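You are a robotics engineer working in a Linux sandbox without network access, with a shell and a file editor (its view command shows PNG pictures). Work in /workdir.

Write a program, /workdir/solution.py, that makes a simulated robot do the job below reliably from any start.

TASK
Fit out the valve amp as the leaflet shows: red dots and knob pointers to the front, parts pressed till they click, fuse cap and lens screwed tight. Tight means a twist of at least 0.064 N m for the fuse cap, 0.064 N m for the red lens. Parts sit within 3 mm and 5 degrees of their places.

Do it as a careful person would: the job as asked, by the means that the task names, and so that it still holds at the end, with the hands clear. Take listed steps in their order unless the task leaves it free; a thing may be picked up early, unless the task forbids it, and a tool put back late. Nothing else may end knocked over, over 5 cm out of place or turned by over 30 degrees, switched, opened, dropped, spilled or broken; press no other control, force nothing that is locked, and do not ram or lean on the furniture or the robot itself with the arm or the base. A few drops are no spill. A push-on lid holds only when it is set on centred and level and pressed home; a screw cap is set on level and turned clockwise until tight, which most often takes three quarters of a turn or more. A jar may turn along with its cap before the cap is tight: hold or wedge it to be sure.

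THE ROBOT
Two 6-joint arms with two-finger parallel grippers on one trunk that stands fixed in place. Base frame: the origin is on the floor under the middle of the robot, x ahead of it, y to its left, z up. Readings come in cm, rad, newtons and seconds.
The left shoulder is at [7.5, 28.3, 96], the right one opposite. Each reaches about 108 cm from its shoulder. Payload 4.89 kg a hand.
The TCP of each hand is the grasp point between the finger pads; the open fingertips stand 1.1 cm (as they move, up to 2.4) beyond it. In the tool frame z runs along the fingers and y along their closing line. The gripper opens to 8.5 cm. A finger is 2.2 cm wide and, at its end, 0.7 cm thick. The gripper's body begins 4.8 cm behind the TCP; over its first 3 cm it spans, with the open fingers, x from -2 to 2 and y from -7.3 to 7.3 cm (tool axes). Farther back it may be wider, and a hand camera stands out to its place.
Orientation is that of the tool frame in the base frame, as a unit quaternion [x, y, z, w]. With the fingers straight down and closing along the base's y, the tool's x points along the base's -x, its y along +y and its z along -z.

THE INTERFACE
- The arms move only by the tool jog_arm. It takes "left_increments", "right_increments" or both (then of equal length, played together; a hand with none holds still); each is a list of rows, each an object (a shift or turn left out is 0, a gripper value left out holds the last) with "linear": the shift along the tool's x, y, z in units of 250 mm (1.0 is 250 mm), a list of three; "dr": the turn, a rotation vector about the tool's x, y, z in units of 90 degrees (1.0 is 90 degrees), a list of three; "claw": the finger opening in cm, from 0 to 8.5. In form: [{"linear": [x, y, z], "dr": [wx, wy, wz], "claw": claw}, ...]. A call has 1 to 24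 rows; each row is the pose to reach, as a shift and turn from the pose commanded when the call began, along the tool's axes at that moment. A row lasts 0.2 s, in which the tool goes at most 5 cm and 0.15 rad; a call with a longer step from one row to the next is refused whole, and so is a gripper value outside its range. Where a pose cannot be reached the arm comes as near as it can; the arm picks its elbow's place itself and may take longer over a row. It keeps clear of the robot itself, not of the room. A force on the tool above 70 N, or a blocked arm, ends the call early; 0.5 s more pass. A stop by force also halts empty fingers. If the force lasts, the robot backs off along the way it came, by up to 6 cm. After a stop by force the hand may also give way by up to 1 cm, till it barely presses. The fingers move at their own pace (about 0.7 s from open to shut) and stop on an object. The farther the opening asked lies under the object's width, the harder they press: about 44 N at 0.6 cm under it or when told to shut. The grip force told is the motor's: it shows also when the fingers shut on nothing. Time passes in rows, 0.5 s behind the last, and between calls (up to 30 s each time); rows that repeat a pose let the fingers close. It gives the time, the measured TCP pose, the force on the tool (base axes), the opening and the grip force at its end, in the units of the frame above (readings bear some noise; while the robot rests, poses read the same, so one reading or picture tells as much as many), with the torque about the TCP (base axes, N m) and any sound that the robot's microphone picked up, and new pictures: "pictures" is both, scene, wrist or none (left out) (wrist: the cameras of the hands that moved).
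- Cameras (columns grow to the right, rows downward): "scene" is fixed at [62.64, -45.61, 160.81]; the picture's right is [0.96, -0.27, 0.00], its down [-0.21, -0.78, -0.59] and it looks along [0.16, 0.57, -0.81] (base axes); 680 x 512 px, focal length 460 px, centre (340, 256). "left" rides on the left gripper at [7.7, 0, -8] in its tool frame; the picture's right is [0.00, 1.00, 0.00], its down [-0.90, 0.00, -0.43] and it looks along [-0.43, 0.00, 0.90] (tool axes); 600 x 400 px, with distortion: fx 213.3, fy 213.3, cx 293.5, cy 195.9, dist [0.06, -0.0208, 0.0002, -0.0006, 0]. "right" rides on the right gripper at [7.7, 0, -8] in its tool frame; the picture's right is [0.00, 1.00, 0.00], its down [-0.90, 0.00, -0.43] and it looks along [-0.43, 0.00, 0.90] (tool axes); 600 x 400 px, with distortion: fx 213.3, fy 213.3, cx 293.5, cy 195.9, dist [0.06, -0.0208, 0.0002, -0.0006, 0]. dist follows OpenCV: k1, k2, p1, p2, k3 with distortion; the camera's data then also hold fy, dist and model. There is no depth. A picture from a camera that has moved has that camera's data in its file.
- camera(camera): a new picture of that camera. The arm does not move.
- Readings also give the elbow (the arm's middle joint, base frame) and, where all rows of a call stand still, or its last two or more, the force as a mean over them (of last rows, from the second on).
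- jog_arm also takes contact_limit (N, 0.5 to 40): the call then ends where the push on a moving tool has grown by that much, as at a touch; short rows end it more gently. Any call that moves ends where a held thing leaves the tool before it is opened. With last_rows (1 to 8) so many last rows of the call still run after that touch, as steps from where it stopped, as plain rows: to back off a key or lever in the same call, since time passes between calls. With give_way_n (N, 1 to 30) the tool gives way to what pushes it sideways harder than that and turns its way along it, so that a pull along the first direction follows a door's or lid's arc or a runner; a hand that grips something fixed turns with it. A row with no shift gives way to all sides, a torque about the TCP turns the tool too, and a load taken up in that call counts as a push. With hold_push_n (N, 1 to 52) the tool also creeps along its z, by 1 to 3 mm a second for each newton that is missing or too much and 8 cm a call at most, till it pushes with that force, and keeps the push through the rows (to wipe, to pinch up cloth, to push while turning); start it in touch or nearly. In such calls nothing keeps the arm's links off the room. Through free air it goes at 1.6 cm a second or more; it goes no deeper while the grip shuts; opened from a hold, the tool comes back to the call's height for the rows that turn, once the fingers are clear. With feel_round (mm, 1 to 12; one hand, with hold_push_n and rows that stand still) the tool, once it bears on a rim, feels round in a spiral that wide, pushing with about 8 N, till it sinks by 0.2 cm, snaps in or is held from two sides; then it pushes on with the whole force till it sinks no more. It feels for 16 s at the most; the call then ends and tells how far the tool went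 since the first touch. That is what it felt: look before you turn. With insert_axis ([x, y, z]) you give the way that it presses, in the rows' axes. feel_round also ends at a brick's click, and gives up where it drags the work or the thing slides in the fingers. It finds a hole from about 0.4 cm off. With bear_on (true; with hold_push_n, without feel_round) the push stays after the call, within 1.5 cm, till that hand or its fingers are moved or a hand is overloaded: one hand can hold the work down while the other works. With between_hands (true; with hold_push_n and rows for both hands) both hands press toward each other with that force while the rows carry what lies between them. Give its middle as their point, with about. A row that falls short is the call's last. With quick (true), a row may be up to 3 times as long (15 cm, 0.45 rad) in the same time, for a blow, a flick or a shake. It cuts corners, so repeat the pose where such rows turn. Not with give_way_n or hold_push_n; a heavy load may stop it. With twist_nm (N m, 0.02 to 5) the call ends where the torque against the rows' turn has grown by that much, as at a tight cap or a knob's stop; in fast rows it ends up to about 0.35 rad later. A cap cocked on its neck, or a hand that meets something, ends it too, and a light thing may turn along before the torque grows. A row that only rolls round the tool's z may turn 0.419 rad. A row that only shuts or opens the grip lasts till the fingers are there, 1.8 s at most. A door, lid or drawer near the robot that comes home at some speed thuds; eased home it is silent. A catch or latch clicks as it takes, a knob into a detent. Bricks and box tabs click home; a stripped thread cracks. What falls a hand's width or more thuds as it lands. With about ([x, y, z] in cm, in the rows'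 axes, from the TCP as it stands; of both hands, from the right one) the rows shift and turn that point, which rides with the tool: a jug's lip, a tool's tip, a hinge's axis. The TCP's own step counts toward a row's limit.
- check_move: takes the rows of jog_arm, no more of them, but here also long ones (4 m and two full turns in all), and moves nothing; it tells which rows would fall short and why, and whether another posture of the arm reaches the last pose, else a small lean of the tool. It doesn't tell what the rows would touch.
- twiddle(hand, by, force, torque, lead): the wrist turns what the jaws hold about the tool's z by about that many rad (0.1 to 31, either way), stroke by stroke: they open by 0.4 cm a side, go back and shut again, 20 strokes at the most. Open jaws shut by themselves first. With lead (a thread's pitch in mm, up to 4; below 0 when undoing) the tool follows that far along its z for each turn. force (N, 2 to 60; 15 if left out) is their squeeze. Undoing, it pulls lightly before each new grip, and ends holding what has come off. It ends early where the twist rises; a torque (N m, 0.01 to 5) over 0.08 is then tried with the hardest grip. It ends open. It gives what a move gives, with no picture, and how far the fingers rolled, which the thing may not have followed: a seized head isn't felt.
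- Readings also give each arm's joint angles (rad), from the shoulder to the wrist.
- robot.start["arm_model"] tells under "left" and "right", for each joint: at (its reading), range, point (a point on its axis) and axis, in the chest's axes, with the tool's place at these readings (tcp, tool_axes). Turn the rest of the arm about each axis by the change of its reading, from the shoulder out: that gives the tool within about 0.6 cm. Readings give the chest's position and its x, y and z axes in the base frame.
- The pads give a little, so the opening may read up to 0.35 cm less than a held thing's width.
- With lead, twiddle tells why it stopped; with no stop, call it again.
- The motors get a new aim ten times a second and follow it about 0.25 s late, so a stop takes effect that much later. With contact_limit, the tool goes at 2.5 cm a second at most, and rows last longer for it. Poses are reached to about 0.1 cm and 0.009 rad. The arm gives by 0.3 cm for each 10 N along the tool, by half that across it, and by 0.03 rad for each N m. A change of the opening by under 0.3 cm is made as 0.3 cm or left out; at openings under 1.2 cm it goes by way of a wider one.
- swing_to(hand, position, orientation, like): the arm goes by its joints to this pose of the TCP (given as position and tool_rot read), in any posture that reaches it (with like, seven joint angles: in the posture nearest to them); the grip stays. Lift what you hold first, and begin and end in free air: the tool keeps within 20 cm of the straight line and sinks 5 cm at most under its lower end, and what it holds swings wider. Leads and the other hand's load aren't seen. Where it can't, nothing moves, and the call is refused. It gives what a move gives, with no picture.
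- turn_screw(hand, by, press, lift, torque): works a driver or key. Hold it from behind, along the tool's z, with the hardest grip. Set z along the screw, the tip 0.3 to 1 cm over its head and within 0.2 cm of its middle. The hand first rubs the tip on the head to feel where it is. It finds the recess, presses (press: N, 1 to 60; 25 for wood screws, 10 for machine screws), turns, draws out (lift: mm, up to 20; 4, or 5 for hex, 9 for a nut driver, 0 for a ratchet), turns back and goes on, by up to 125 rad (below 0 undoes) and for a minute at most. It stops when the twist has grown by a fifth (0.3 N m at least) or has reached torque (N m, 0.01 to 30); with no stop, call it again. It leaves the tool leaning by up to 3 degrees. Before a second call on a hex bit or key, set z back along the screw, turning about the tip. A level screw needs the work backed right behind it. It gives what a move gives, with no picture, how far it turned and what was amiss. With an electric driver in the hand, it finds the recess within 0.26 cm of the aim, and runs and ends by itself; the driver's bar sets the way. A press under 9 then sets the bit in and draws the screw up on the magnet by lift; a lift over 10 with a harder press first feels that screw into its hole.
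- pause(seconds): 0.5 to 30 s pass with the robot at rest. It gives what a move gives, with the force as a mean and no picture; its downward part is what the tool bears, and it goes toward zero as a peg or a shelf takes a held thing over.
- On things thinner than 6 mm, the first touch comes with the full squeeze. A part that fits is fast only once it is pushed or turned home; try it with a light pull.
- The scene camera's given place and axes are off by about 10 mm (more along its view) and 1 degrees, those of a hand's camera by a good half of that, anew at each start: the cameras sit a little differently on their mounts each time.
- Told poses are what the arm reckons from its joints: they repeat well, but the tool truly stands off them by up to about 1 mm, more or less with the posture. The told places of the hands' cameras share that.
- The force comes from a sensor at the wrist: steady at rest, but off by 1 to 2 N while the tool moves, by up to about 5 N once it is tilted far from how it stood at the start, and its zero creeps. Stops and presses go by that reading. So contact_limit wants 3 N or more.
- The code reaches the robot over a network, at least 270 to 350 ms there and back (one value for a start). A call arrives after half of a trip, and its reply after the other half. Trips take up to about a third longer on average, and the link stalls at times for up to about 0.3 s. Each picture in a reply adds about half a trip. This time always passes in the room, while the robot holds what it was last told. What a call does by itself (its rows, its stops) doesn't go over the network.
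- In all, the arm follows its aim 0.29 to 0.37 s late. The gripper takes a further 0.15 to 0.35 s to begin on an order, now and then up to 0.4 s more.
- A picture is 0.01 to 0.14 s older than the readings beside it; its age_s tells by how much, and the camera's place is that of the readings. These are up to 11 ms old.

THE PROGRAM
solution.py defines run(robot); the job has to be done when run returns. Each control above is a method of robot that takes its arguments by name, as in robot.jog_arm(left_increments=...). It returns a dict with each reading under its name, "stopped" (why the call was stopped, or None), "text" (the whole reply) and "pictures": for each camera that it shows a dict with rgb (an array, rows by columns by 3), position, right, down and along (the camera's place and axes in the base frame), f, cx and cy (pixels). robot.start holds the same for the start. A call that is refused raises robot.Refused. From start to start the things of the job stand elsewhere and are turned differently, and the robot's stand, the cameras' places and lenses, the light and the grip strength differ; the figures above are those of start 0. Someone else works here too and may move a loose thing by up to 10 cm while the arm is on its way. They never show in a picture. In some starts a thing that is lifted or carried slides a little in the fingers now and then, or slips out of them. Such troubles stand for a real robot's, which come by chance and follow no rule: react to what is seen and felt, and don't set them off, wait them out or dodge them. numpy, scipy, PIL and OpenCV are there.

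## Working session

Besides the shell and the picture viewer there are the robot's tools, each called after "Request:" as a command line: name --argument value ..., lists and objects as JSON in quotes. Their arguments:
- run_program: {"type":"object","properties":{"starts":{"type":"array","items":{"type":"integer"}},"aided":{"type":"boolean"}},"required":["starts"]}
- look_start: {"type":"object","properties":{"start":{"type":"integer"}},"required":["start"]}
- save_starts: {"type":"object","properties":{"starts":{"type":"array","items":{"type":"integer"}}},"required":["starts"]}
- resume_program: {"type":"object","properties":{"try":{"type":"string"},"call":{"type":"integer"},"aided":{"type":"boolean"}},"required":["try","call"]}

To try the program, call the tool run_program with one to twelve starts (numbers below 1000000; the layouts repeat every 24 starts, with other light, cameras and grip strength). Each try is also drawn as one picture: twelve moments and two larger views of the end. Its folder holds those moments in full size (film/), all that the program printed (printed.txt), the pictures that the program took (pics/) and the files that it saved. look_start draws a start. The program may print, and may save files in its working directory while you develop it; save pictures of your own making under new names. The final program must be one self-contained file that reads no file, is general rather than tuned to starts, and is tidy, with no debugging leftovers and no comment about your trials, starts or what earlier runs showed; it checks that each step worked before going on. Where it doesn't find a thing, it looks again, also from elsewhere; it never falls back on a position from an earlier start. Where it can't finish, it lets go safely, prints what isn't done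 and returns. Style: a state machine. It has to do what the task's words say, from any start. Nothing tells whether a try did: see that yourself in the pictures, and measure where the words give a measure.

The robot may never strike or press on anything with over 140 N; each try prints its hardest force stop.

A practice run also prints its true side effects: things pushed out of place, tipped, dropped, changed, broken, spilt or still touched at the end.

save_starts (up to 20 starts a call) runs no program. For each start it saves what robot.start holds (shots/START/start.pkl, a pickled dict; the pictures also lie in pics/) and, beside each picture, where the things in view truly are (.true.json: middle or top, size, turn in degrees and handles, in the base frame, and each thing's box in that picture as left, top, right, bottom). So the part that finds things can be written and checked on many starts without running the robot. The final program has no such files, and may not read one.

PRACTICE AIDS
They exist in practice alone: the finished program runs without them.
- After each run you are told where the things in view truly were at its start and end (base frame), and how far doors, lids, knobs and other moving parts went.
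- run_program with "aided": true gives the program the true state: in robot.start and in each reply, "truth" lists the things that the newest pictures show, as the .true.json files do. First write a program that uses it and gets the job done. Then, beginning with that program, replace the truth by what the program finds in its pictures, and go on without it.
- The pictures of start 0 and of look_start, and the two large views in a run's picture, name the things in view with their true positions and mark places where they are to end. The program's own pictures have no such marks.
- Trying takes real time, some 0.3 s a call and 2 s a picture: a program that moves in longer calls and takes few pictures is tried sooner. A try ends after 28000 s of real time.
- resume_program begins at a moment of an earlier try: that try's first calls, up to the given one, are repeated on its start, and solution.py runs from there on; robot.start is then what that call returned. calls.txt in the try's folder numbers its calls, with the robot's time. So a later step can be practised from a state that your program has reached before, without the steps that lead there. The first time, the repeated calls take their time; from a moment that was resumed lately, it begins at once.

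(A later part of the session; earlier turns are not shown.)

```bash
cd /workdir && sed -n 420,609p src/g_fitter.py; cat src/f_planning.py
```

```text
                self.felt_at(near_enough / 2)
            elif rig.feel_round(hand, 2 if to_seat and kind is CAPACITOR else 4):
                rig.lower(hand, self.height_over_target() + 0.5)
            rig.give_way(hand, free)
        if self.height_over_target() > near_enough and not rig.clicked:
            raise Setback(f"the {kind.name} catches on something")
        if self.height_over_target() < -1:
            raise Setback(f"the {kind.name} goes past its place")
        if not to_seat:
            return self.set_down
        return self.start_thread if kind in SCREWED else self.release if kind is FUSE else self.press_home

    def square_up(self):
        """Turn the part, where it stands in its seat, till its mark is straight to the front."""
        rig, hand = self.rig, self.hand
        for _ in range(3 if self.held.kind.mark and not rig.clicked else 0):
            self.follow_mark(rig.still_view(hand))
            askew = wrap(heading(axis_of(self.plan.target.pose, "x")) - heading(axis_of(self.held.pose, "x")))
            if abs(askew) < 1:
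                break
            axis = shift(*origin(self.held.pose))
            rig.slide(hand, axis @ turn("z", askew) @ inverse(axis) @ rig.tool(hand))

    def set_down(self):
        self.part = replace(self.plan.target, merit=PLAIN, misses=0)
        self.let_go()
        self.bench.loose.append(self.part)
        return self.choose

    def let_go(self):
        rig, hand = self.rig, self.hand
        rig.grip(hand, self.planner.opening(self.plan.width, rig.tool(hand)))
        rig.held[hand] = None
        rig.slide(hand, rig.tool(hand) @ shift(z=-BACK_OFF), 0.8)

    def press_home(self):
        """Press the part till it clicks."""
        self.square_up()
        height = self.height_over_target()
        self.rig.press(self.hand, 55, height + 0.4)
        if self.rig.clicked:
            return self.release
        self.felt_at(height)
        with suppress(Setback):
            self.square_up()
        return self.press_on_top

    def press_on_top(self):
        """The fingers slide on the part before it clicks: press on its top with their tips."""
        rig, hand, seat = self.rig, self.hand, self.seat
        held, holding = rig.held[hand], rig.tool(hand)
        opening = self.planner.opening(self.plan.width, holding)
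        self.let_go()
        tips = pose_of(holding[:3, :3], origin(seat.pose) + (seat.kind.height + 2) * UP) @ shift(z=0.2 - fingertip(0))
        back = rig.tool(hand)
        rig.slide(hand, shift(z=max(tips[2, 3] - back[2, 3], 0) + 1) @ back)
        rig.slide(hand, tips)
        rig.grip(hand, 0)
        touched = rig.lower(hand, 3)["stopped"]
        if touched and clearance(place_balls(rig.tool(hand), gripper_balls(0)), [seat.solid]) < seat.kind.lead_in:
            rig.press(hand, 58, 1)
        rig.slide(hand, tips)
        if rig.clicked:
            return self.count_fitted
        rig.grip(hand, opening)
        rig.slide(hand, back)
        rig.slide(hand, holding, 0.5, contact_limit=7)
        rig.grip(hand, max(self.plan.width - 0.8, 0))
        rig.held[hand] = replace(held, pose=inverse(rig.tool(hand)) @ seat.pose)
        raise Setback(f"the {seat.kind.name} does not click home")

    def start_thread(self):
        """Take a grip that is low enough for the whole thread, and rolled back as far as the neighbours allow."""
        rig, hand, held, width = self.rig, self.hand, self.held, self.plan.width
        foot = shift(*origin(held.pose)[:2], self.seat.pose[2, 3])
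        centre = foot @ aimed((0.35 * held.kind.body[1] + fingertip(width)) * UP, -UP, axis_of(rig.tool(hand), "x"))
        self.strokes = Strokes(centre, *self.planner.free_rolls(hand, centre, width + 0.9))
        if self.strokes.last - self.strokes.first < 15:
            raise Setback(f"no room to turn the {held.kind.name}")
        rig.grip(hand, width + 0.9)
        if rig.slide(hand, centre, 0.5, contact_limit=7)["stopped"]:
            raise Setback(f"touched something at the {held.kind.name}")
        rig.held[hand].pose = inverse(centre) @ foot
        self.regrip(self.strokes.first)
        return self.screw

    def resume_thread(self):
        """Screw on if the fingers find the part at its seat, where it hardly shows; else look for it."""
        held = self.held
        with suppress(Setback):
            return self.start_thread()
        self.let_go()
        return self.lose(held)

    def screw(self):
        """Turn the part clockwise by a stroke, and take a new grip."""
        rig, hand, strokes = self.rig, self.hand, self.strokes
        start = strokes.roll(rig.tool(hand))
        stopped = rig.slide(hand, strokes.at(strokes.last), twist_nm=0.06)["stopped"]
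        stroke = strokes.roll(rig.tool(hand)) - start
        self.turned += stroke
        strokes.follow(stroke, rig.tool(hand), rig.force(hand))
        self.regrip(strokes.first)
        if self.turned > (6 + self.setbacks) * 360:
            raise Setback(f"the {self.held.kind.name} does not get tight")
        return self.tighten if stopped else self.screw

    def regrip(self, roll):
        rig, hand = self.rig, self.hand
        rig.grip(hand, self.plan.width + 0.9)
        rig.slide(hand, self.strokes.at(roll))
        rig.grip(hand, self.plan.width - 0.8)
        self.check_hold()

    def tighten(self):
        """Turn on, little by little, till the part has borne well over the twist that makes it tight."""
        rig, hand, strokes = self.rig, self.hand, self.strokes
        rig.grip(hand, self.plan.width + 0.9)
        zero = np.mean([rig.twist(hand) for _ in range(4)])
        rig.grip(hand, self.plan.width - 0.8)
        for _ in range(10):
            rig.jog(hand, rig.tool(hand) @ turn("z", [0.5, 1, 1.5]))
            self.turned += 1.5
            strokes.surplus += max(rig.twist(hand) - zero - TIGHT, 0)
            if strokes.surplus > 4 * TIGHT:
                return self.release if self.turned > 240 else self.unscrew
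        return self.screw

    def unscrew(self):
        """The part got tight too early, so it sits cocked: turn it back off its thread."""
        strokes = self.strokes
        for _ in range(int((self.turned + 120) / (strokes.last - strokes.first)) + 1):
            self.regrip(strokes.last)
            self.rig.slide(self.hand, strokes.at(strokes.first))
        self.turned = 0
        raise Setback(f"the {self.held.kind.name} sat cocked on its thread")

    def release(self):
        self.let_go()
        return self.count_fitted

    def count_fitted(self):
        kind, seat = self.jobs.pop(0)
        print(f"{kind.name} fitted")
        self.bench.fitted.append(Part(kind, inverse(self.bench.amp) @ self.bench.seat(kind, seat).pose))
        self.setbacks = self.moves = self.planner.boldness = 0
        return self.choose

    # ------------------------------------------------------------ states: setbacks and the end

    def recover(self):
        """After a setback: put aside what is held, or look for what was dropped, and start the part anew."""
        rig, hand = self.rig, self.hand
        if not self.amp_found:
            return self.find_amp
        if not (hand and rig.held[hand]):
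            return self.survey if self.bench.unseen else self.choose
        held = self.held
        if self.may_be_on_thread():
            return self.resume_thread
        rig.slide(hand, shift(z=self.bench.rise(held)) @ rig.tool(hand), 0.8)
        if not rig.pinches(hand):
            rig.held[hand] = None
            return self.lose(held)
        self.follow_slip(rig.still_view(hand))
        rather = UPRIGHT if self.plan.target.spot is None and self.holds_firmly() else LYING
        width = self.plan.width if self.holds_firmly() else rig.gap(hand)
        plan = self.planner.put_aside(hand, rig.held[hand], width, rather=rather)
        if np.isinf(plan.cost):
            raise Setback(f"no place to put down the {held.kind.name}")
        self.plan = plan
        return self.carry

    def give_up(self):
        print("not done:", ", ".join(kind.name for kind, _ in self.jobs))
        self.jobs = []
        if self.hand and self.rig.held[self.hand]:
            with suppress(Setback):
                self.rig.lower(self.hand, self.held.middle[2] - PLATE_HEIGHT - TABLE)
                self.let_go()
        return self.finish

    def finish(self):
        for hand in sorted(SIDE, key=lambda hand: hand != self.hand) if self.bench.amp is not None else ():
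            with suppress(Setback):
                self.rig.park(hand)


def run(robot):
    Fitter(robot).run()


# ---------------------------------------------------------------- planning grasps

BACK_OFF, SET_DOWN_COST = 5.0, 3.0


@dataclass
class Plan:
    """One move of a part: `grasp` is the tool's pose in the part's frame, `target` where the part goes,
    and `width` what the fingers are to close on."""
    cost: float
    hand: str = None
    grasp: np.ndarray = None
    target: Part = None
    width: float = None


@lru_cache(None)
def turns_of(kind):
    """The angles about its axis at which a part can be gripped: the cage and a knob only by their flats."""
    return np.arange(0, 360, 180) if kind is CAGE else np.arange(15, 360, 30) if kind is KNOB else np.arange(0, 360, 15)


def contact_of(kind, grips, offset=0):
    """How much of the part's length is between the pads at each grip; none where it is in the gripper's way."""
    tip, axis = fingertip(kind.width), vectors(offset, 0, np.linspace(*kind.body, 60))
    x, _, z = np.moveaxis((axis - origin(grips)[:, None]) @ grips[:, :3, :3], -1, 0)
    touching = (np.abs(x) < 1.05) & (z < tip - 0.1) & (z > tip - 3.6)
    room = clearance(place_balls(grips, gripper_balls(kind.width + 0.8)), [kind.solid])
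    return touching.mean(1) * np.ptp(kind.body) * (room > 0.3)


def pad_grips(kind):
    """Grips that have a good length of the part between the pads."""
    tilts = [0, 180] + [sign * tilt for sign in (-1, 1) for tilt in (15, 30, 38, 45, 53, 60, 75, 90, 105, 120, 135)]
    heights = np.linspace(kind.body[0] + 0.25, kind.body[1] - 0.25, int(np.clip(np.ptp(kind.body) / 0.6, 3, 7)))
    offsets = np.linspace(-6, 6, 7) if kind is CAGE else [0]
    tilt, height, bite, offset = grid(tilts, heights, (0.25, 0.6, 1.0, 1.4), offsets)
    grips = shift(offset, 0, height) @ turn("y", tilt) @ POINTING_DOWN @ shift(z=bite - fingertip(kind.width))
    contact = contact_of(kind, grips, offset[:, None])
    good = contact > min(1.0, 0.5 * np.ptp(kind.body))
    cost = np.maximum(2.4 - contact, 0) + 0.12 * np.abs(offset) + 0.15 / bite
    return grips[good], tilt[good], cost[good]


def corner_grips(kind):
    """Last resorts for a tiny part that has fallen over: the fingers' corners reach just past its axis."""
    tilt, height = grid([sign * tilt for sign in (-1, 1) for tilt in (38, 45, 90, 120, 127)],
                        np.linspace(-0.6, kind.body[1] - 0.4, 8))
    side, corner = np.sign(tilt), np.where(np.abs(tilt) > 90, -1.1, 1.1)
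    grips = (shift((0.04 - 0.85 * kind.radius) * side, 0, height) @ turn("y", tilt) @ POINTING_DOWN
             @ shift(corner * side, 0, -fingertip(kind.width)))
    contact = contact_of(kind, grips)
    good = contact > 0.45 * kind.radius
    return grips[good], tilt[good], 7 - contact[good]


@lru_cache(None)
def grips_of(kind):
    """The ways to pinch a part across its axis: tool poses by grip and turn, and each grip's tilt and cost."""
    grips, tilt, cost = map(np.concatenate, zip(pad_grips(kind), *[corner_grips(kind)] * (kind in TINY)))
    return turn("z", turns_of(kind)) @ grips[:, None], tilt, cost


class Planner:
    """Chooses hands, grasps and, where a part can't go to its seat in one move, places to set it down."""

    def __init__(self, bench):
        self.bench, self.hands, self.boldness = bench, list(SIDE), 0.0

    def strain(self, hand, gap, tools, rise, solids, least=0.08):
        """How awkward it is to come to, and go from, each of these tool poses; infinite where it can't be done."""
        if len(tools) > 1 and tools.size > 16 * 1500:
            size = max(len(tools) * 16 * 1200 // tools.size, 1)
            return in_batches(lambda some: self.strain(hand, gap, some, rise, solids, least), tools, size)
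        cost = np.full(tools.shape[:-2], np.inf)
        lean = angle(axis_of(tools, "z"), -UP)
        these = np.flatnonzero(lean < 63)
        tools = tools.reshape(-1, 4, 4)[these]
        postures, slack = posture_for(hand, np.array([tools, tools @ shift(z=-BACK_OFF), shift(z=rise) @ tools]))
        slack, balls = slack.min(0), gripper_balls(gap)
        good = np.flatnonzero(slack > 0.7)
        close = clearance(place_balls(tools[good], balls), solids, 1) - least
        good, close = good[close > 0], close[close > 0]
        ways = [shift(z=up) @ tools[good] for up in np.arange(0.8, rise, 1.6)]
        ways += [tools[good] @ shift(z=-back) for back in (1.5, 3.2, BACK_OFF)]
        room = clearance(place_balls(np.array(ways), balls), solids, 1).min(0)
        room = np.minimum(room, clearance(arm_at(hand, postures[0, good])[1], solids, 2) - 1) - least
        cost.flat[these[good]] = np.where(room > 0, (lean.flat[these[good]] / 30) ** 2 + 1.5 / slack[good]
                                          + 0.15 / (close + 0.08) + 0.3 / (np.abs(room) + 0.08), np.inf)
        return cost

    def strains(self, part, but, wanted=None):
        """The strain by hand, grip and turn for a part that rests, or is to rest, like this."""
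        grasps, _, base = grips_of(part.kind)
        solids, rise = self.bench.obstacles(but), self.bench.rise(part, but)
        costs = np.full((len(self.hands),) + grasps.shape[:2], np.inf)
        for i, hand in enumerate(self.hands):
            these = np.s_[:] if wanted is None else wanted[i]
            costs[i, these] = self.strain(hand, part.kind.width + 0.6, part.pose @ grasps[these], rise, solids)
        return costs + base[:, None] / 2 + self.boldness * RANDOM.uniform(size=costs.shape)

    def at_seat(self, seat, but):
        """Strains at the seat, for grips that can press or screw and that show the hand's camera the mark."""
        kind, tilt = seat.kind, grips_of(seat.kind)[1]
        steep = np.abs(tilt) <= (0 if kind in SCREWED else 45)
        costs = self.strains(seat, but, [steep] * len(self.hands)) + (tilt[:, None] / 30) ** 2
        if kind.mark:
            away = np.abs(wrap(turns_of(kind)))
            costs += np.where(away <= (15 if kind is KNOB else 30), (away / 20) ** 2, np.inf) + (tilt[:, None] < 0)
        return costs

    def move(self, part, source, target, there, same_turn=False):
        """The cheapest move to the target; the part is turned about its axis as suits the arm, unless `same_turn`."""
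        kind = part.kind
        costs = source + (there if same_turn else there.min(2, keepdims=True))
        hand, grip, start = np.unravel_index(costs.argmin(), costs.shape)
        turned = turns_of(kind)[start if same_turn else there[hand, grip].argmin()] - turns_of(kind)[start]
        target = replace(target, pose=target.pose @ turn("z", turned))
        return Plan(costs.min(), self.hands[hand], grips_of(kind)[0][grip, start], target, kind.width)

    def plan(self, part, seat):
        """The first move of the cheapest way to bring the part to its seat."""
        kind = part.kind
        source, onward = self.strains(part, part), self.at_seat(seat, part)
        best = self.move(part, source, seat, onward, True) if part.marked else (
            Plan(np.inf) if kind.mark else self.move(part, source, seat, onward))
        onward, facing = onward.min(2), kind.mark and part.stance in (UPRIGHT, IN_HOLE)
        for moves, stance in enumerate((UPRIGHT,) if kind is CAGE else (UPRIGHT, LYING, LYING), 1):
            if best.cost < (moves + 1) * SET_DOWN_COST or np.isinf(source.min()):
                break
            wanted = np.isfinite(source.min(2)) | np.isfinite(onward) | (stance == UPRIGHT)
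            nearer = onward
            for stand in self.bench.stands(kind, stance, part):
                there = self.strains(stand, part, wanted)
                there += (there.min(2) + onward).min() + SET_DOWN_COST + stand_cost(stand)
                nearer = np.minimum(nearer, there.min(2))
                option = self.move(part, source, stand, there, facing and stance == UPRIGHT)
                turned = facing and angle(axis_of(stand.pose, "x"), axis_of(part.pose, "x")) > 40
                elsewhere = stand.stance != part.stance or length(stand.middle - part.middle) > 1
                if option.cost < best.cost and (turned or elsewhere):
                    best = option
            onward = nearer
        return best

    def rescue(self, part):
        """A move that frees a part from a tight place, by a grip with little room or from end to end."""
        kind, solids, rise = part.kind, self.bench.obstacles(part), self.bench.rise(part, part)

        def across(rows):
            height, bite = np.mean(kind.body) + rows[:, 1] * np.ptp(kind.body) / 2, 0.65 + 0.35 * rows[:, 3]
            return (turn("z", 180 * rows[:, 0]) @ shift(z=height) @ turn("y", 150 * rows[:, 2]) @ POINTING_DOWN
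                    @ shift(z=bite - fingertip(kind.width)))

        def endwise(rows):
            return (shift(z=kind.height / 2) @ turn("z", 180 * rows[:, 0]) @ turn("x", 90)
                    @ turn("z", 180 * (rows[:, 2] > 0)) @ turn("y", 90)
                    @ shift(0.25 * kind.radius * rows[:, 1], 0, 0.5 + 0.4 * rows[:, 3] - fingertip(kind.height)))

        best, flat_ended = Plan(np.inf), kind.body == (0, kind.height)
        ways = [(across, kind.width)] + [(endwise, kind.height)] * flat_ended
        for hand, (grasps, width) in product(self.hands, ways):
            def merit(rows):
                rows = np.clip(rows, -1, 1)
                return 0.5 * rows[:, 3] - self.strain(hand, width + 0.5, part.pose @ grasps(rows), rise, solids, -0.15)

            rows = RANDOM.uniform(-1, 1, (60000, 4))
            rows, merits = climb(merit, rows[np.argsort(-merit(rows))[:6]], 0.05)
            if -merits.max() < best.cost:
                grasp = grasps(np.clip(rows, -1, 1))[merits.argmax()]
                plan = self.put_aside(hand, Part(kind, inverse(grasp)), width, part)
                best = min(best, replace(plan, cost=plan.cost / 2 - merits.max()), key=lambda plan: plan.cost)
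        return best

    def put_aside(self, hand, held, width, but=None, rather=UPRIGHT):
        """The easiest place to set down a part as the hand holds it, if possible in the stance `rather`."""
        kind, grasp, solids, best = held.kind, inverse(held.pose), self.bench.obstacles(but), Plan(np.inf)
        for stance in (UPRIGHT,) if kind is CAGE else (UPRIGHT, LYING):
            for stand in self.bench.stands(kind, stance, but):
                if but and length(stand.middle - but.middle) < 2:
                    continue
                poses = stand.pose @ turn("z", np.arange(0, 360, 180 if kind is CAGE else 10))
                costs = self.strain(hand, width + 0.6, poses @ grasp, self.bench.rise(stand, but), solids)
                costs += (stance != rather) * 2 * SET_DOWN_COST + stand_cost(stand) + self.boldness * RANDOM.uniform()
                if costs.min() < best.cost:
                    best = Plan(costs.min(), hand, grasp, replace(stand, pose=poses[costs.argmin()]), width)
        return best

    def free_rolls(self, hand, tool, gap):
        """How far, back and forth, the tool can roll where it is."""
        rolls = np.arange(-102, 103, 3)
        tools = tool @ turn("z", rolls)
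        room = clearance(place_balls(shift(z=0.2) @ tools, gripper_balls(gap)), self.bench.obstacles())
        blocked = rolls[(posture_for(hand, tools)[1] < 0.7) | (room < 0.35)]
        first, last = blocked[blocked < 0].max(initial=-99) + 3, blocked[blocked > 0].min(initial=99) - 3
        spare = max(last - first - 100, 0) / (last - first + 1e-9)
        return first * (1 - spare), last * (1 - spare)

    def opening(self, width, tool, but=None):
        """How far to open the fingers around a part: they stay as far from other things as from it."""
        solids, way_in = self.bench.obstacles(but), tool @ shift(z=-np.array([0, 0.7, 1.5, 3]))
        tightest = np.minimum(clearance(place_balls(way_in, gripper_balls(width + 0.55)), solids) - 0.03, 0.3)
        for margin in (0.9, 0.7, 0.55, 0.42):
            balls = gripper_balls(width + 2 * margin)
            if (clearance(place_balls(shift(z=margin) @ tool, balls), solids) > 0.7 * margin
                    and (clearance(place_balls(way_in, balls), solids) > tightest).all()):
                return width + 2 * margin
        return width + 0.55


def stand_cost(stand):
    """A part that is stood up on the amp could fall off it, and one at the tray's front could fall off the table."""
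    if stand.kind is CAGE or stand.stance != UPRIGHT:
        return 0
    return 5 * (level_at(stand.spot) > FOAM + 1) + 0.3 * max(stand.kind.height - 9 - stand.spot[0], 0)
```

```bash
cd /workdir && cat src/d_bench.py
```

```text
# ---------------------------------------------------------------- what is known of the bench

UPRIGHT, LYING, INVERTED, IN_HOLE = range(4)
CELL, CORNER, CELLS = 0.25, np.array([-26.0, -56.0]), (232, 464)
FAINT, PLAIN = 0.17, 0.34


@dataclass(eq=False)
class Part:
    """A part with its pose. `spot` tells how it rests (see `resting`), `merit` how well it was seen
    there, `lead` how much better than with its ends swapped, `marked` whether the pose's x axis is known
    to point at its dot or pointer, and `misses` how often a hand has failed to take it from there."""
    kind: Kind
    pose: np.ndarray
    spot: np.ndarray = None
    merit: float = 0.0
    lead: float = 1.0
    marked: bool = False
    misses: int = 0

    @property
    def stance(self):
        return self.spot[3]

    @property
    def middle(self):
        return place(self.pose, [self.kind.height / 2 * UP])[0]

    @property
    def solid(self):
        return self.kind.solid.moved(self.pose)

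    @property
    def balls(self):
        return place_balls(self.pose, self.kind.balls)

    def overlaps(self, other):
        depth = -min(clearance(self.balls, [other.solid]), clearance(other.balls, [self.solid]))
        return depth > min(0.5, self.kind.radius)


@lru_cache(None)
def rest_map(radius, rolling):
    """How high a disc (or, if `rolling`, the lowest point of a ball) rests at each cell of the amp's frame."""
    if radius:
        cells = int(radius / CELL)
        away = CELL * np.hypot(*np.ogrid[-cells:cells + 1, -cells:cells + 1])
        bulge = (np.sqrt(np.maximum(radius ** 2 - away ** 2, 0)) - radius) * rolling
        return grey_dilation(rest_map(0, False), footprint=away <= radius, structure=bulge)
    points = vectors(*(CORNER[:, None, None] + CELL * np.indices(CELLS)), 0)
    heights = np.full(CELLS, TABLE, np.float32)
    for solid in AMP_SOLIDS + TRAY_SOLIDS:
        under = solid.distance(points + origin(solid.pose) * UP) <= 0
        heights[under] = np.maximum(heights[under], origin(solid.pose)[2] + solid.half[2])
    return heights


def level_at(points, radius=0, rolling=False):
    cells = np.clip((points[..., :2] - CORNER) / CELL, 0, np.array(CELLS) - 1)
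    return sample(rest_map(radius, rolling), cells[..., ::-1])


def resting(kind, spots):
    """Poses, in the amp's frame, for spots: rows of x, y, heading, stance, extra height and extra pitch."""
    x, y, yaw, stance, rise, pitch = np.asarray(spots, float).T
    centre, arm = vectors(x, y, 0), 0.3 * kind.height
    points = np.array([centre + offset * outward(yaw) for offset in (-arm, 0, arm)])
    rolled, below = level_at(points, kind.radius, True), level_at(centre)
    tail, middle, head = np.where(rolled > below + 2.5, below, rolled)
    slope = np.clip(np.degrees(np.arctan2(head - tail, 2 * arm)), -15, 15) * (middle < (head + tail) / 2 + 0.3)
    foot = level_at(centre + kind.radius * outward(yaw + 90)) if kind is CAGE else level_at(centre, 0.4)
    holes, sunk = np.array([*kind.holes, *kind.seats]), stance == IN_HOLE
    foot[sunk] = holes[length(centre[sunk, None, :2] - holes[:, :2]).argmin(1), 2]
    z = np.where(stance == LYING, np.maximum(middle, (head + tail) / 2) + kind.radius, foot + kind.height / 2)
    tip = np.select([stance == LYING, stance == INVERTED], [90 - slope, 180]) + pitch
    return shift(x, y, z + rise) @ turn("z", yaw) @ turn("y", tip) @ shift(z=-kind.height / 2)


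def flipped(spot):
    """The same spot with the part's ends swapped."""
    x, y, yaw, stance, rise, pitch = spot
    if stance == LYING:
        return np.array([x, y, yaw + 180, stance, rise, -pitch])
    return np.array([x, y, yaw, {UPRIGHT: INVERTED, INVERTED: UPRIGHT, IN_HOLE: IN_HOLE}[stance], rise, pitch])


def oddness(kind, spots):
    """Loose parts are seldom on the amp or close behind it, or far from the holes that they come in."""
    astray = np.min([length(spots[..., :2] - hole[:2]) for hole in kind.holes] or [0], 0)
    return 0.1 * ((np.abs(spots[..., 0] - 0.7) < 11.7) & (np.abs(spots[..., 1]) < 16.5)) + 0.004 * astray


def least_merit(kind, spot):
    """The cage's bars are easily mimicked, and so is a cream knob on the amp's cream plate."""
    return FAINT * (1.75 if kind is CAGE else 2 if kind is KNOB and oddness(kind, spot) else 1)


def hole_spots(holes):
    return np.reshape([(x, y, 180, IN_HOLE, 0, 0) for x, y, _ in holes], (-1, 6))


def seat_spots(kind, seat):
    """A part that has dropped into its seat stands or leans there."""
    yaw, pitch = np.c_[grid(range(0, 360, 45), (12, 36)), (180, 0)]
    x, y, _ = (seat + 0.3 * kind.height * np.sin(np.radians(pitch))[:, None] * outward(yaw)).T
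    return vectors(x, y, yaw, IN_HOLE, 0.3, pitch)


class Bench:
    """The amp, the leaflet and the parts, as far as they are known. Fitted parts are in the amp's frame.

    `unseen` is the room in which there may be parts that have not been found yet, and `backdrop`
    shows the bench without its parts."""

    def __init__(self):
        self.amp, self.leaflet, self.unseen = None, None, CLUTTER_ZONE
        self.loose, self.fitted, self.backdrop = [], [], []

    def solids(self, but=None):
        solids = [solid.moved(self.amp) for solid in AMP_SOLIDS + TRAY_SOLIDS + [part.solid for part in self.fitted]]
        return solids + [part.solid for part in self.loose if part is not but] + [self.leaflet] * bool(self.leaflet)

    def guards(self):
        """Room that the arms keep out of because of what may be in it."""
        guards = [WALL] + [LEAFLET_ZONE] * (not self.leaflet) + [self.unseen] * bool(self.unseen)
        return [solid.moved(self.amp) for solid in guards]

    def obstacles(self, but=None):
        return self.solids(but) + self.guards()

    def evidence(self, views, but=None):
        solids = self.solids(but)
        return [Evidence(view, solids) for view in views]

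    def keep_backdrop(self, views):
        """Keep these views with the parts blanked out, to tell a lost part from the bench's own patterns."""
        blanks = [replace(part.solid, half=part.solid.half + 0.8) for part in self.loose]
        self.backdrop = [Evidence(view, self.solids() + blanks) for view in views]

    def mimicry(self, kind, poses, blur=0, stride=1):
        """How much the bench itself looks like a part at these poses."""
        return 0.8 * np.maximum(judge(kind, poses, self.backdrop, blur, stride) - 0.04, 0)

    def missing(self, kind):
        return len(kind.seats) - sum(part.kind is kind for part in self.loose + self.fitted)

    def has_room(self, part):
        """Whether the part is clear of the fitted ones, but for one that it covers in its seat."""
        part = replace(part, pose=inverse(self.amp) @ part.pose)
        others = [other for other in self.fitted if part.stance != IN_HOLE or other.kind is part.kind]
        return not any(map(part.overlaps, others))

    def parts_at(self, kind, spots, merits=None):
        merits = np.zeros(len(spots)) if merits is None else merits
        return [Part(kind, *values) for values in zip(self.amp @ resting(kind, spots), spots, merits)]

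    def seat(self, kind, place_on_amp):
        """The part as it is to sit, with its mark to the front."""
        return Part(kind, self.amp @ shift(*place_on_amp) @ turn("z", 90 if kind is CAGE else 180))

    def rise(self, part, but=None):
        """How far the part has to go straight up to be clear of what is around it."""
        rises = np.arange(12, 1.9, -0.25)
        room = clearance(place_balls(shift(z=rises) @ part.pose, part.kind.balls), self.solids(but))
        return rises[np.minimum.accumulate(room) > 0.9].min(initial=rises[0])

    def stands(self, kind, stance, but=None):
        """Free places where a part can be set down, the roomiest first. It is never laid where it could roll off."""
        others = [part.solid for part in self.loose if part is not but]
        if stance == UPRIGHT and kind.holes:
            holes = self.parts_at(kind, hole_spots(kind.holes))
            return [part for part in holes if clearance(part.balls, others) > 0.4]
        headings = (0, 90) if stance == LYING or kind is CAGE else (180,)
        spots = vectors(*grid(np.arange(-11, 11.1, 0.5), np.arange(-38, 39), headings), stance, 0, 0)
        balls = place_balls(resting(kind, spots), kind.balls)
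        ground = np.min([level_at(balls[..., :3] + 0.6 * out).min(1) for out in outward([0, 90, 180, 270])], 0)
        ground = np.minimum(ground, FOAM if stance == LYING else 0)
        flat = level_at(balls, 0.5 if kind is CAGE else 0.9).max(1) < ground + 0.05
        spots, balls = spots[flat], balls[flat]
        balls[..., :3] = place(self.amp, balls[..., :3])
        room = np.minimum(clearance(balls, others, 4), clearance(balls + [0, 0, 4, 0], self.solids(but), 4))
        chosen = []
        for i in np.argsort(0.02 * spots[:, 0] - room):
            alike = spots[chosen][spots[chosen, 2] == spots[i, 2]]
            if room[i] > 1.2 and not (length(alike[:, :2] - spots[i, :2]) < 7).any():
                chosen.append(i)
        spots = spots[chosen[:12]]
        return self.parts_at(kind, np.r_[spots, spots + [0, 0, 180, 0, 0, 0]] if stance == LYING else spots)

    def find_leaflet(self, views):
        def poses(rows):
            return self.amp @ shift(rows[:, 0], rows[:, 1], TABLE) @ turn("z", 90 + rows[:, 2]) @ turn("x", rows[:, 3])

        evidence = self.evidence(views)
        rows = vectors(*grid(np.arange(13, 32), np.arange(-12, 16), np.arange(-24, 25, 3)), 30)
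        rows = rows[np.argsort(-judge(LEAFLET, poses(rows), evidence, 4))[:10]]
        rows, merits = climb(lambda rows: judge(LEAFLET, poses(rows), evidence, 2), rows, [0.5, 0.5, 1.5, 2])
        if merits.max() > PLAIN:
            self.leaflet = box((-21.3, 21.3), (-2, 0.3), (0, 30)).moved(poses(rows)[merits.argmax()])

    def likely_spots(self, kind, evidence, near, reach):
        """A grid of ways that the part may stand or lie, where the pictures show its colour and some edge."""
        step = float(np.clip(0.45 * kind.radius, 0.25, 1))
        x, y = grid(np.arange(-22, 32 if self.backdrop else 27, step), np.arange(-52, 59, step))
        floor = place(self.amp, vectors(x, y, TABLE + 3))
        wanted = np.ones(len(x), bool)
        if self.leaflet:
            along, ahead, _ = place(inverse(self.leaflet.pose), floor).T
            wanted = (ahead > 2) | (np.abs(along) > 22)
        if near is not None:
            wanted &= length((floor - near)[:, :2]) < reach
        for part in self.fitted:
            wanted &= part.solid.distance(vectors(x, y, part.middle[2])) > 0
        x, y = x[wanted], y[wanted]
        paints = set(kind.look.table[1]) - set(EDGES)
        ways = [(UPRIGHT, [0]), (LYING, range(0, 360, 15 if kind.height > 3 else 30))]
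        ways = [(UPRIGHT, range(0, 180, 10))] if kind is CAGE else ways + [(INVERTED, [0])] * kind.flat_topped
        spots = []
        for stance, headings in ways:
            middles = place(self.amp @ resting(kind, vectors(x, y, 0, stance, 0, 0)), [kind.height / 2 * UP])[:, 0]
            votes = np.zeros((3, len(x)))
            for one in evidence:
                pixels = one.view.project(middles)
                colour = np.max([one.view.read(paint, 1.5, pixels) for paint in paints], 0)
                votes += np.array([np.ones(len(x)), colour, sample(one.view.busy, pixels / 2)]) * (
                    one.shows(middles, pixels) / length(middles - one.view.eye) ** 2)
            likely = np.flatnonzero((votes[1] > -0.25 * votes[0]) & (votes[2] > 0.3 * votes[0]))
            index, yaw = grid(likely, headings)
            spots.append(vectors(x[index.astype(int)], y[index.astype(int)], yaw, stance, 0, 0))
        return np.concatenate(spots)

    def refine(self, kind, spots, evidence):
        """Let the spots move to where the pictures fit best; gives parts, best first."""
        loose = (spots[:, 3] == LYING) | (spots[:, 5] != 0)
        swings = (loose | (kind is CAGE)) * 18 / max(kind.height, 2)
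        free = vectors(0.25, 0.25, swings * np.where(spots[:, 3] == LYING, 1, 1 + 6 * loose), 0,
                       0.08 * loose + 0.03, 0.7 * swings * loose)[:, None]
        free *= np.clip(kind.radius, 0.6, 1.3) * np.where(spots[:, 3] == IN_HOLE, 0.4, 1)[:, None, None]

        def merit(rows, blur):
            doubt = 0.03 * (rows[:, 4] / 0.3) ** 2 + 0.02 * (rows[:, 5] / 8) ** 2
            return judge(kind, self.amp @ resting(kind, rows), evidence, blur) - np.minimum(doubt, 0.03 + 0.15 * doubt)

        spots = climb(lambda rows: merit(rows, 1.5), spots, 1.2 * free, 3, 24)[0]
        spots, merits = climb(lambda rows: merit(rows, 0), spots, 0.4 * free, 4, 32)
        return sorted(self.parts_at(kind, spots, merits), key=lambda part: -part.merit)

    def in_holes(self, kind, views):
        """The parts of this kind that stand in their holes."""
        parts = self.refine(kind, hole_spots(kind.holes), self.evidence(views)) if kind.holes else []
        return [part for part in parts if part.merit > 0.8 * FAINT]

    def search(self, kind, views, near=None, reach=14, but=None):
        """Places where a part of this kind may be, the likeliest first: anywhere, or near a point."""
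        evidence = self.evidence(views, but)
        spots = self.likely_spots(kind, evidence, near, reach)
        if not len(spots):
            return []

        def doubt(rows):
            poses = self.amp @ resting(kind, rows)
            merits = judge(kind, poses, evidence, blur, stride)
            return oddness(kind, rows) + self.mimicry(kind, poses, blur, stride) - merits

        blur = 1.5 if kind is FUSE else 2.5
        for stride, keep in ((5, 3000), (1, 600)):
            spots = spots[np.argsort(in_batches(doubt, spots, 20000))[:keep]]
        chosen = spots[:1]
        for spot in spots:
            alike = chosen[(chosen[:, 3] == spot[3]) & (np.abs(wrap(chosen[:, 2] - spot[2])) < 50)]
            if len(chosen) < min(3 * reach, 36) and not (length(alike[:, :2] - spot[:2]) < kind.radius).any():
                chosen = np.r_[chosen, [spot]]
        if near is not None:
            below = [seat for seat in kind.seats if length((place(self.amp, [seat])[0] - near)[:2]) < 2]
            chosen = np.concatenate([chosen, *[seat_spots(kind, seat) for seat in below]])
        parts = [self.doubted(part, evidence) for part in self.refine(kind, chosen, evidence) if part.merit > FAINT]
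        parts = [replace(part, merit=part.merit - self.mimicry(kind, part.pose[None])[0]) for part in parts]
        parts = [part for part in parts if part.merit > least_merit(kind, part.spot) and self.has_room(part)]
        return sorted(parts, key=lambda part: oddness(kind, part.spot) - part.merit)

    def polish(self, part, views, but=None):
        """The part as these views show it at about its spot, whichever way round that is."""
        kind, evidence = part.kind, self.evidence(views, but or part)
        along = np.r_[outward(part.spot[2])[:2], 0, 0, 0, 0] * (part.stance == LYING) * min(0.1 * kind.height, 0.7)
        spots = np.array([part.spot + step * along for step in (-2, -1, 0, 0, 1, 2)])
        uneven = np.ptp(level_at(part.spot[:3] + kind.radius * outward(np.arange(0, 360, 30)))) > 0.3
        if part.stance in (UPRIGHT, INVERTED) and uneven and kind is not CAGE:
            spots = np.r_[spots, vectors(*part.spot[:2], np.arange(0, 360, 45), part.stance, 0, 8)]
        ways = [self.refine(kind, spots, evidence)[0]]
        if part.stance == IN_HOLE or kind in (CAGE, FUSE) or (part.stance == UPRIGHT and not kind.flat_topped):
            return ways[0]
        ways += self.refine(kind, np.array([flipped(spot) for spot in spots]), evidence)[:1]
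        merits = [way.merit + (0.3 * bore_shows(kind, way.pose, evidence) if kind.bore else 0) for way in ways]
        return replace(self.doubted(ways[np.argmax(merits)], evidence), lead=np.ptp(merits))

    def best_fit(self, part, views):
        """The part as these close views show it, even if it rests otherwise than was thought, or a little aside."""
        fits = [self.polish(part, views)]
        aside = length((hole_spots(part.kind.holes) - fits[0].spot)[:, :2]).min(initial=1)
        centred = part.stance == IN_HOLE and aside < 0.35
        if fits[0].merit < (1.4 * FAINT if centred else PLAIN):
            others = self.search(part.kind, views, part.middle, 5, part)
            others = [other for other in others if not any(other.overlaps(p) for p in self.loose if p is not part)]
            fits += [self.polish(other, views, part) for other in others[:1] if other.merit > fits[0].merit + 0.03]
        return self.grounded(max(fits, key=lambda fit: fit.merit))

    def grounded(self, part):
        """A tiny part that has fallen over lies flat on the ground, unless the pictures clearly say otherwise."""
        rise, pitch = np.abs(part.spot[4:])
        if part.kind in TINY and part.stance in (LYING, INVERTED) and rise < 0.2 and pitch < 8:
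            spot = np.r_[part.spot[:4], 0, 0]
            return replace(part, spot=spot, pose=self.amp @ resting(part.kind, [spot])[0])
        return part

    def doubted(self, part, evidence):
        """A shield gets less merit if the views agree on a flat pattern where it should hide the ground."""
        if part.kind is not SHIELD:
            return part
        steps = np.arange(-1, 1, 1 / 40) * (part.kind.height / 2 + 3)
        ground = vectors(*np.meshgrid(part.spot[0] + steps, part.spot[1] + steps), 0)
        ground = place(self.amp, ground + level_at(ground)[..., None] * UP)
        patterns = []
        for one in sorted(evidence, key=lambda one: length(one.view.eye - part.middle))[:5]:
            tones = sample(one.view.tones, one.view.project(ground))
            rays = unit(ground - one.view.eye).reshape(-1, 3).astype(np.float32)
            hidden = np.isfinite(part.solid.depth(one.view.eye, rays)).reshape(ground.shape[:2])
            patterns.append((cv2.GaussianBlur(tones, (0, 0), 1) - cv2.GaussianBlur(tones, (0, 0), 4),
                             cv2.dilate(hidden.astype(np.uint8), np.ones((5, 5))) > 0,
                             cv2.erode(one.shows(ground).astype(np.uint8), np.ones((7, 7))) > 0))
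        alike = total = 1e-6
        for (first, hidden, seen), (second, also_hidden, also_seen) in combinations(patterns, 2):
            these = (hidden | also_hidden) & seen & also_seen
            alike += (first[these] * second[these]).sum()
            total += np.sqrt((first[these] ** 2).sum() * (second[these] ** 2).sum()) + 0.3
        return replace(part, merit=part.merit - 0.5 * max(alike / (total + 1) - 0.55, 0))

    def vanished(self, views):
        """The loose parts that these views should show well, but don't."""
        gone = []
        for part in (part for part in self.loose if part.kind is not FUSE):
            close = [view for view in views if length(view.eye - part.middle) < 30]
            balls = part.balls[:, :3]
            evidence = [one for one in self.evidence(close, part) if one.shows(balls + 0.3 * UP).mean() > 0.6]
            if len(evidence) > 1 and judge(part.kind, part.pose[None], evidence, 1.5)[0] < 0.08:
                gone.append(part)
        return gone
```

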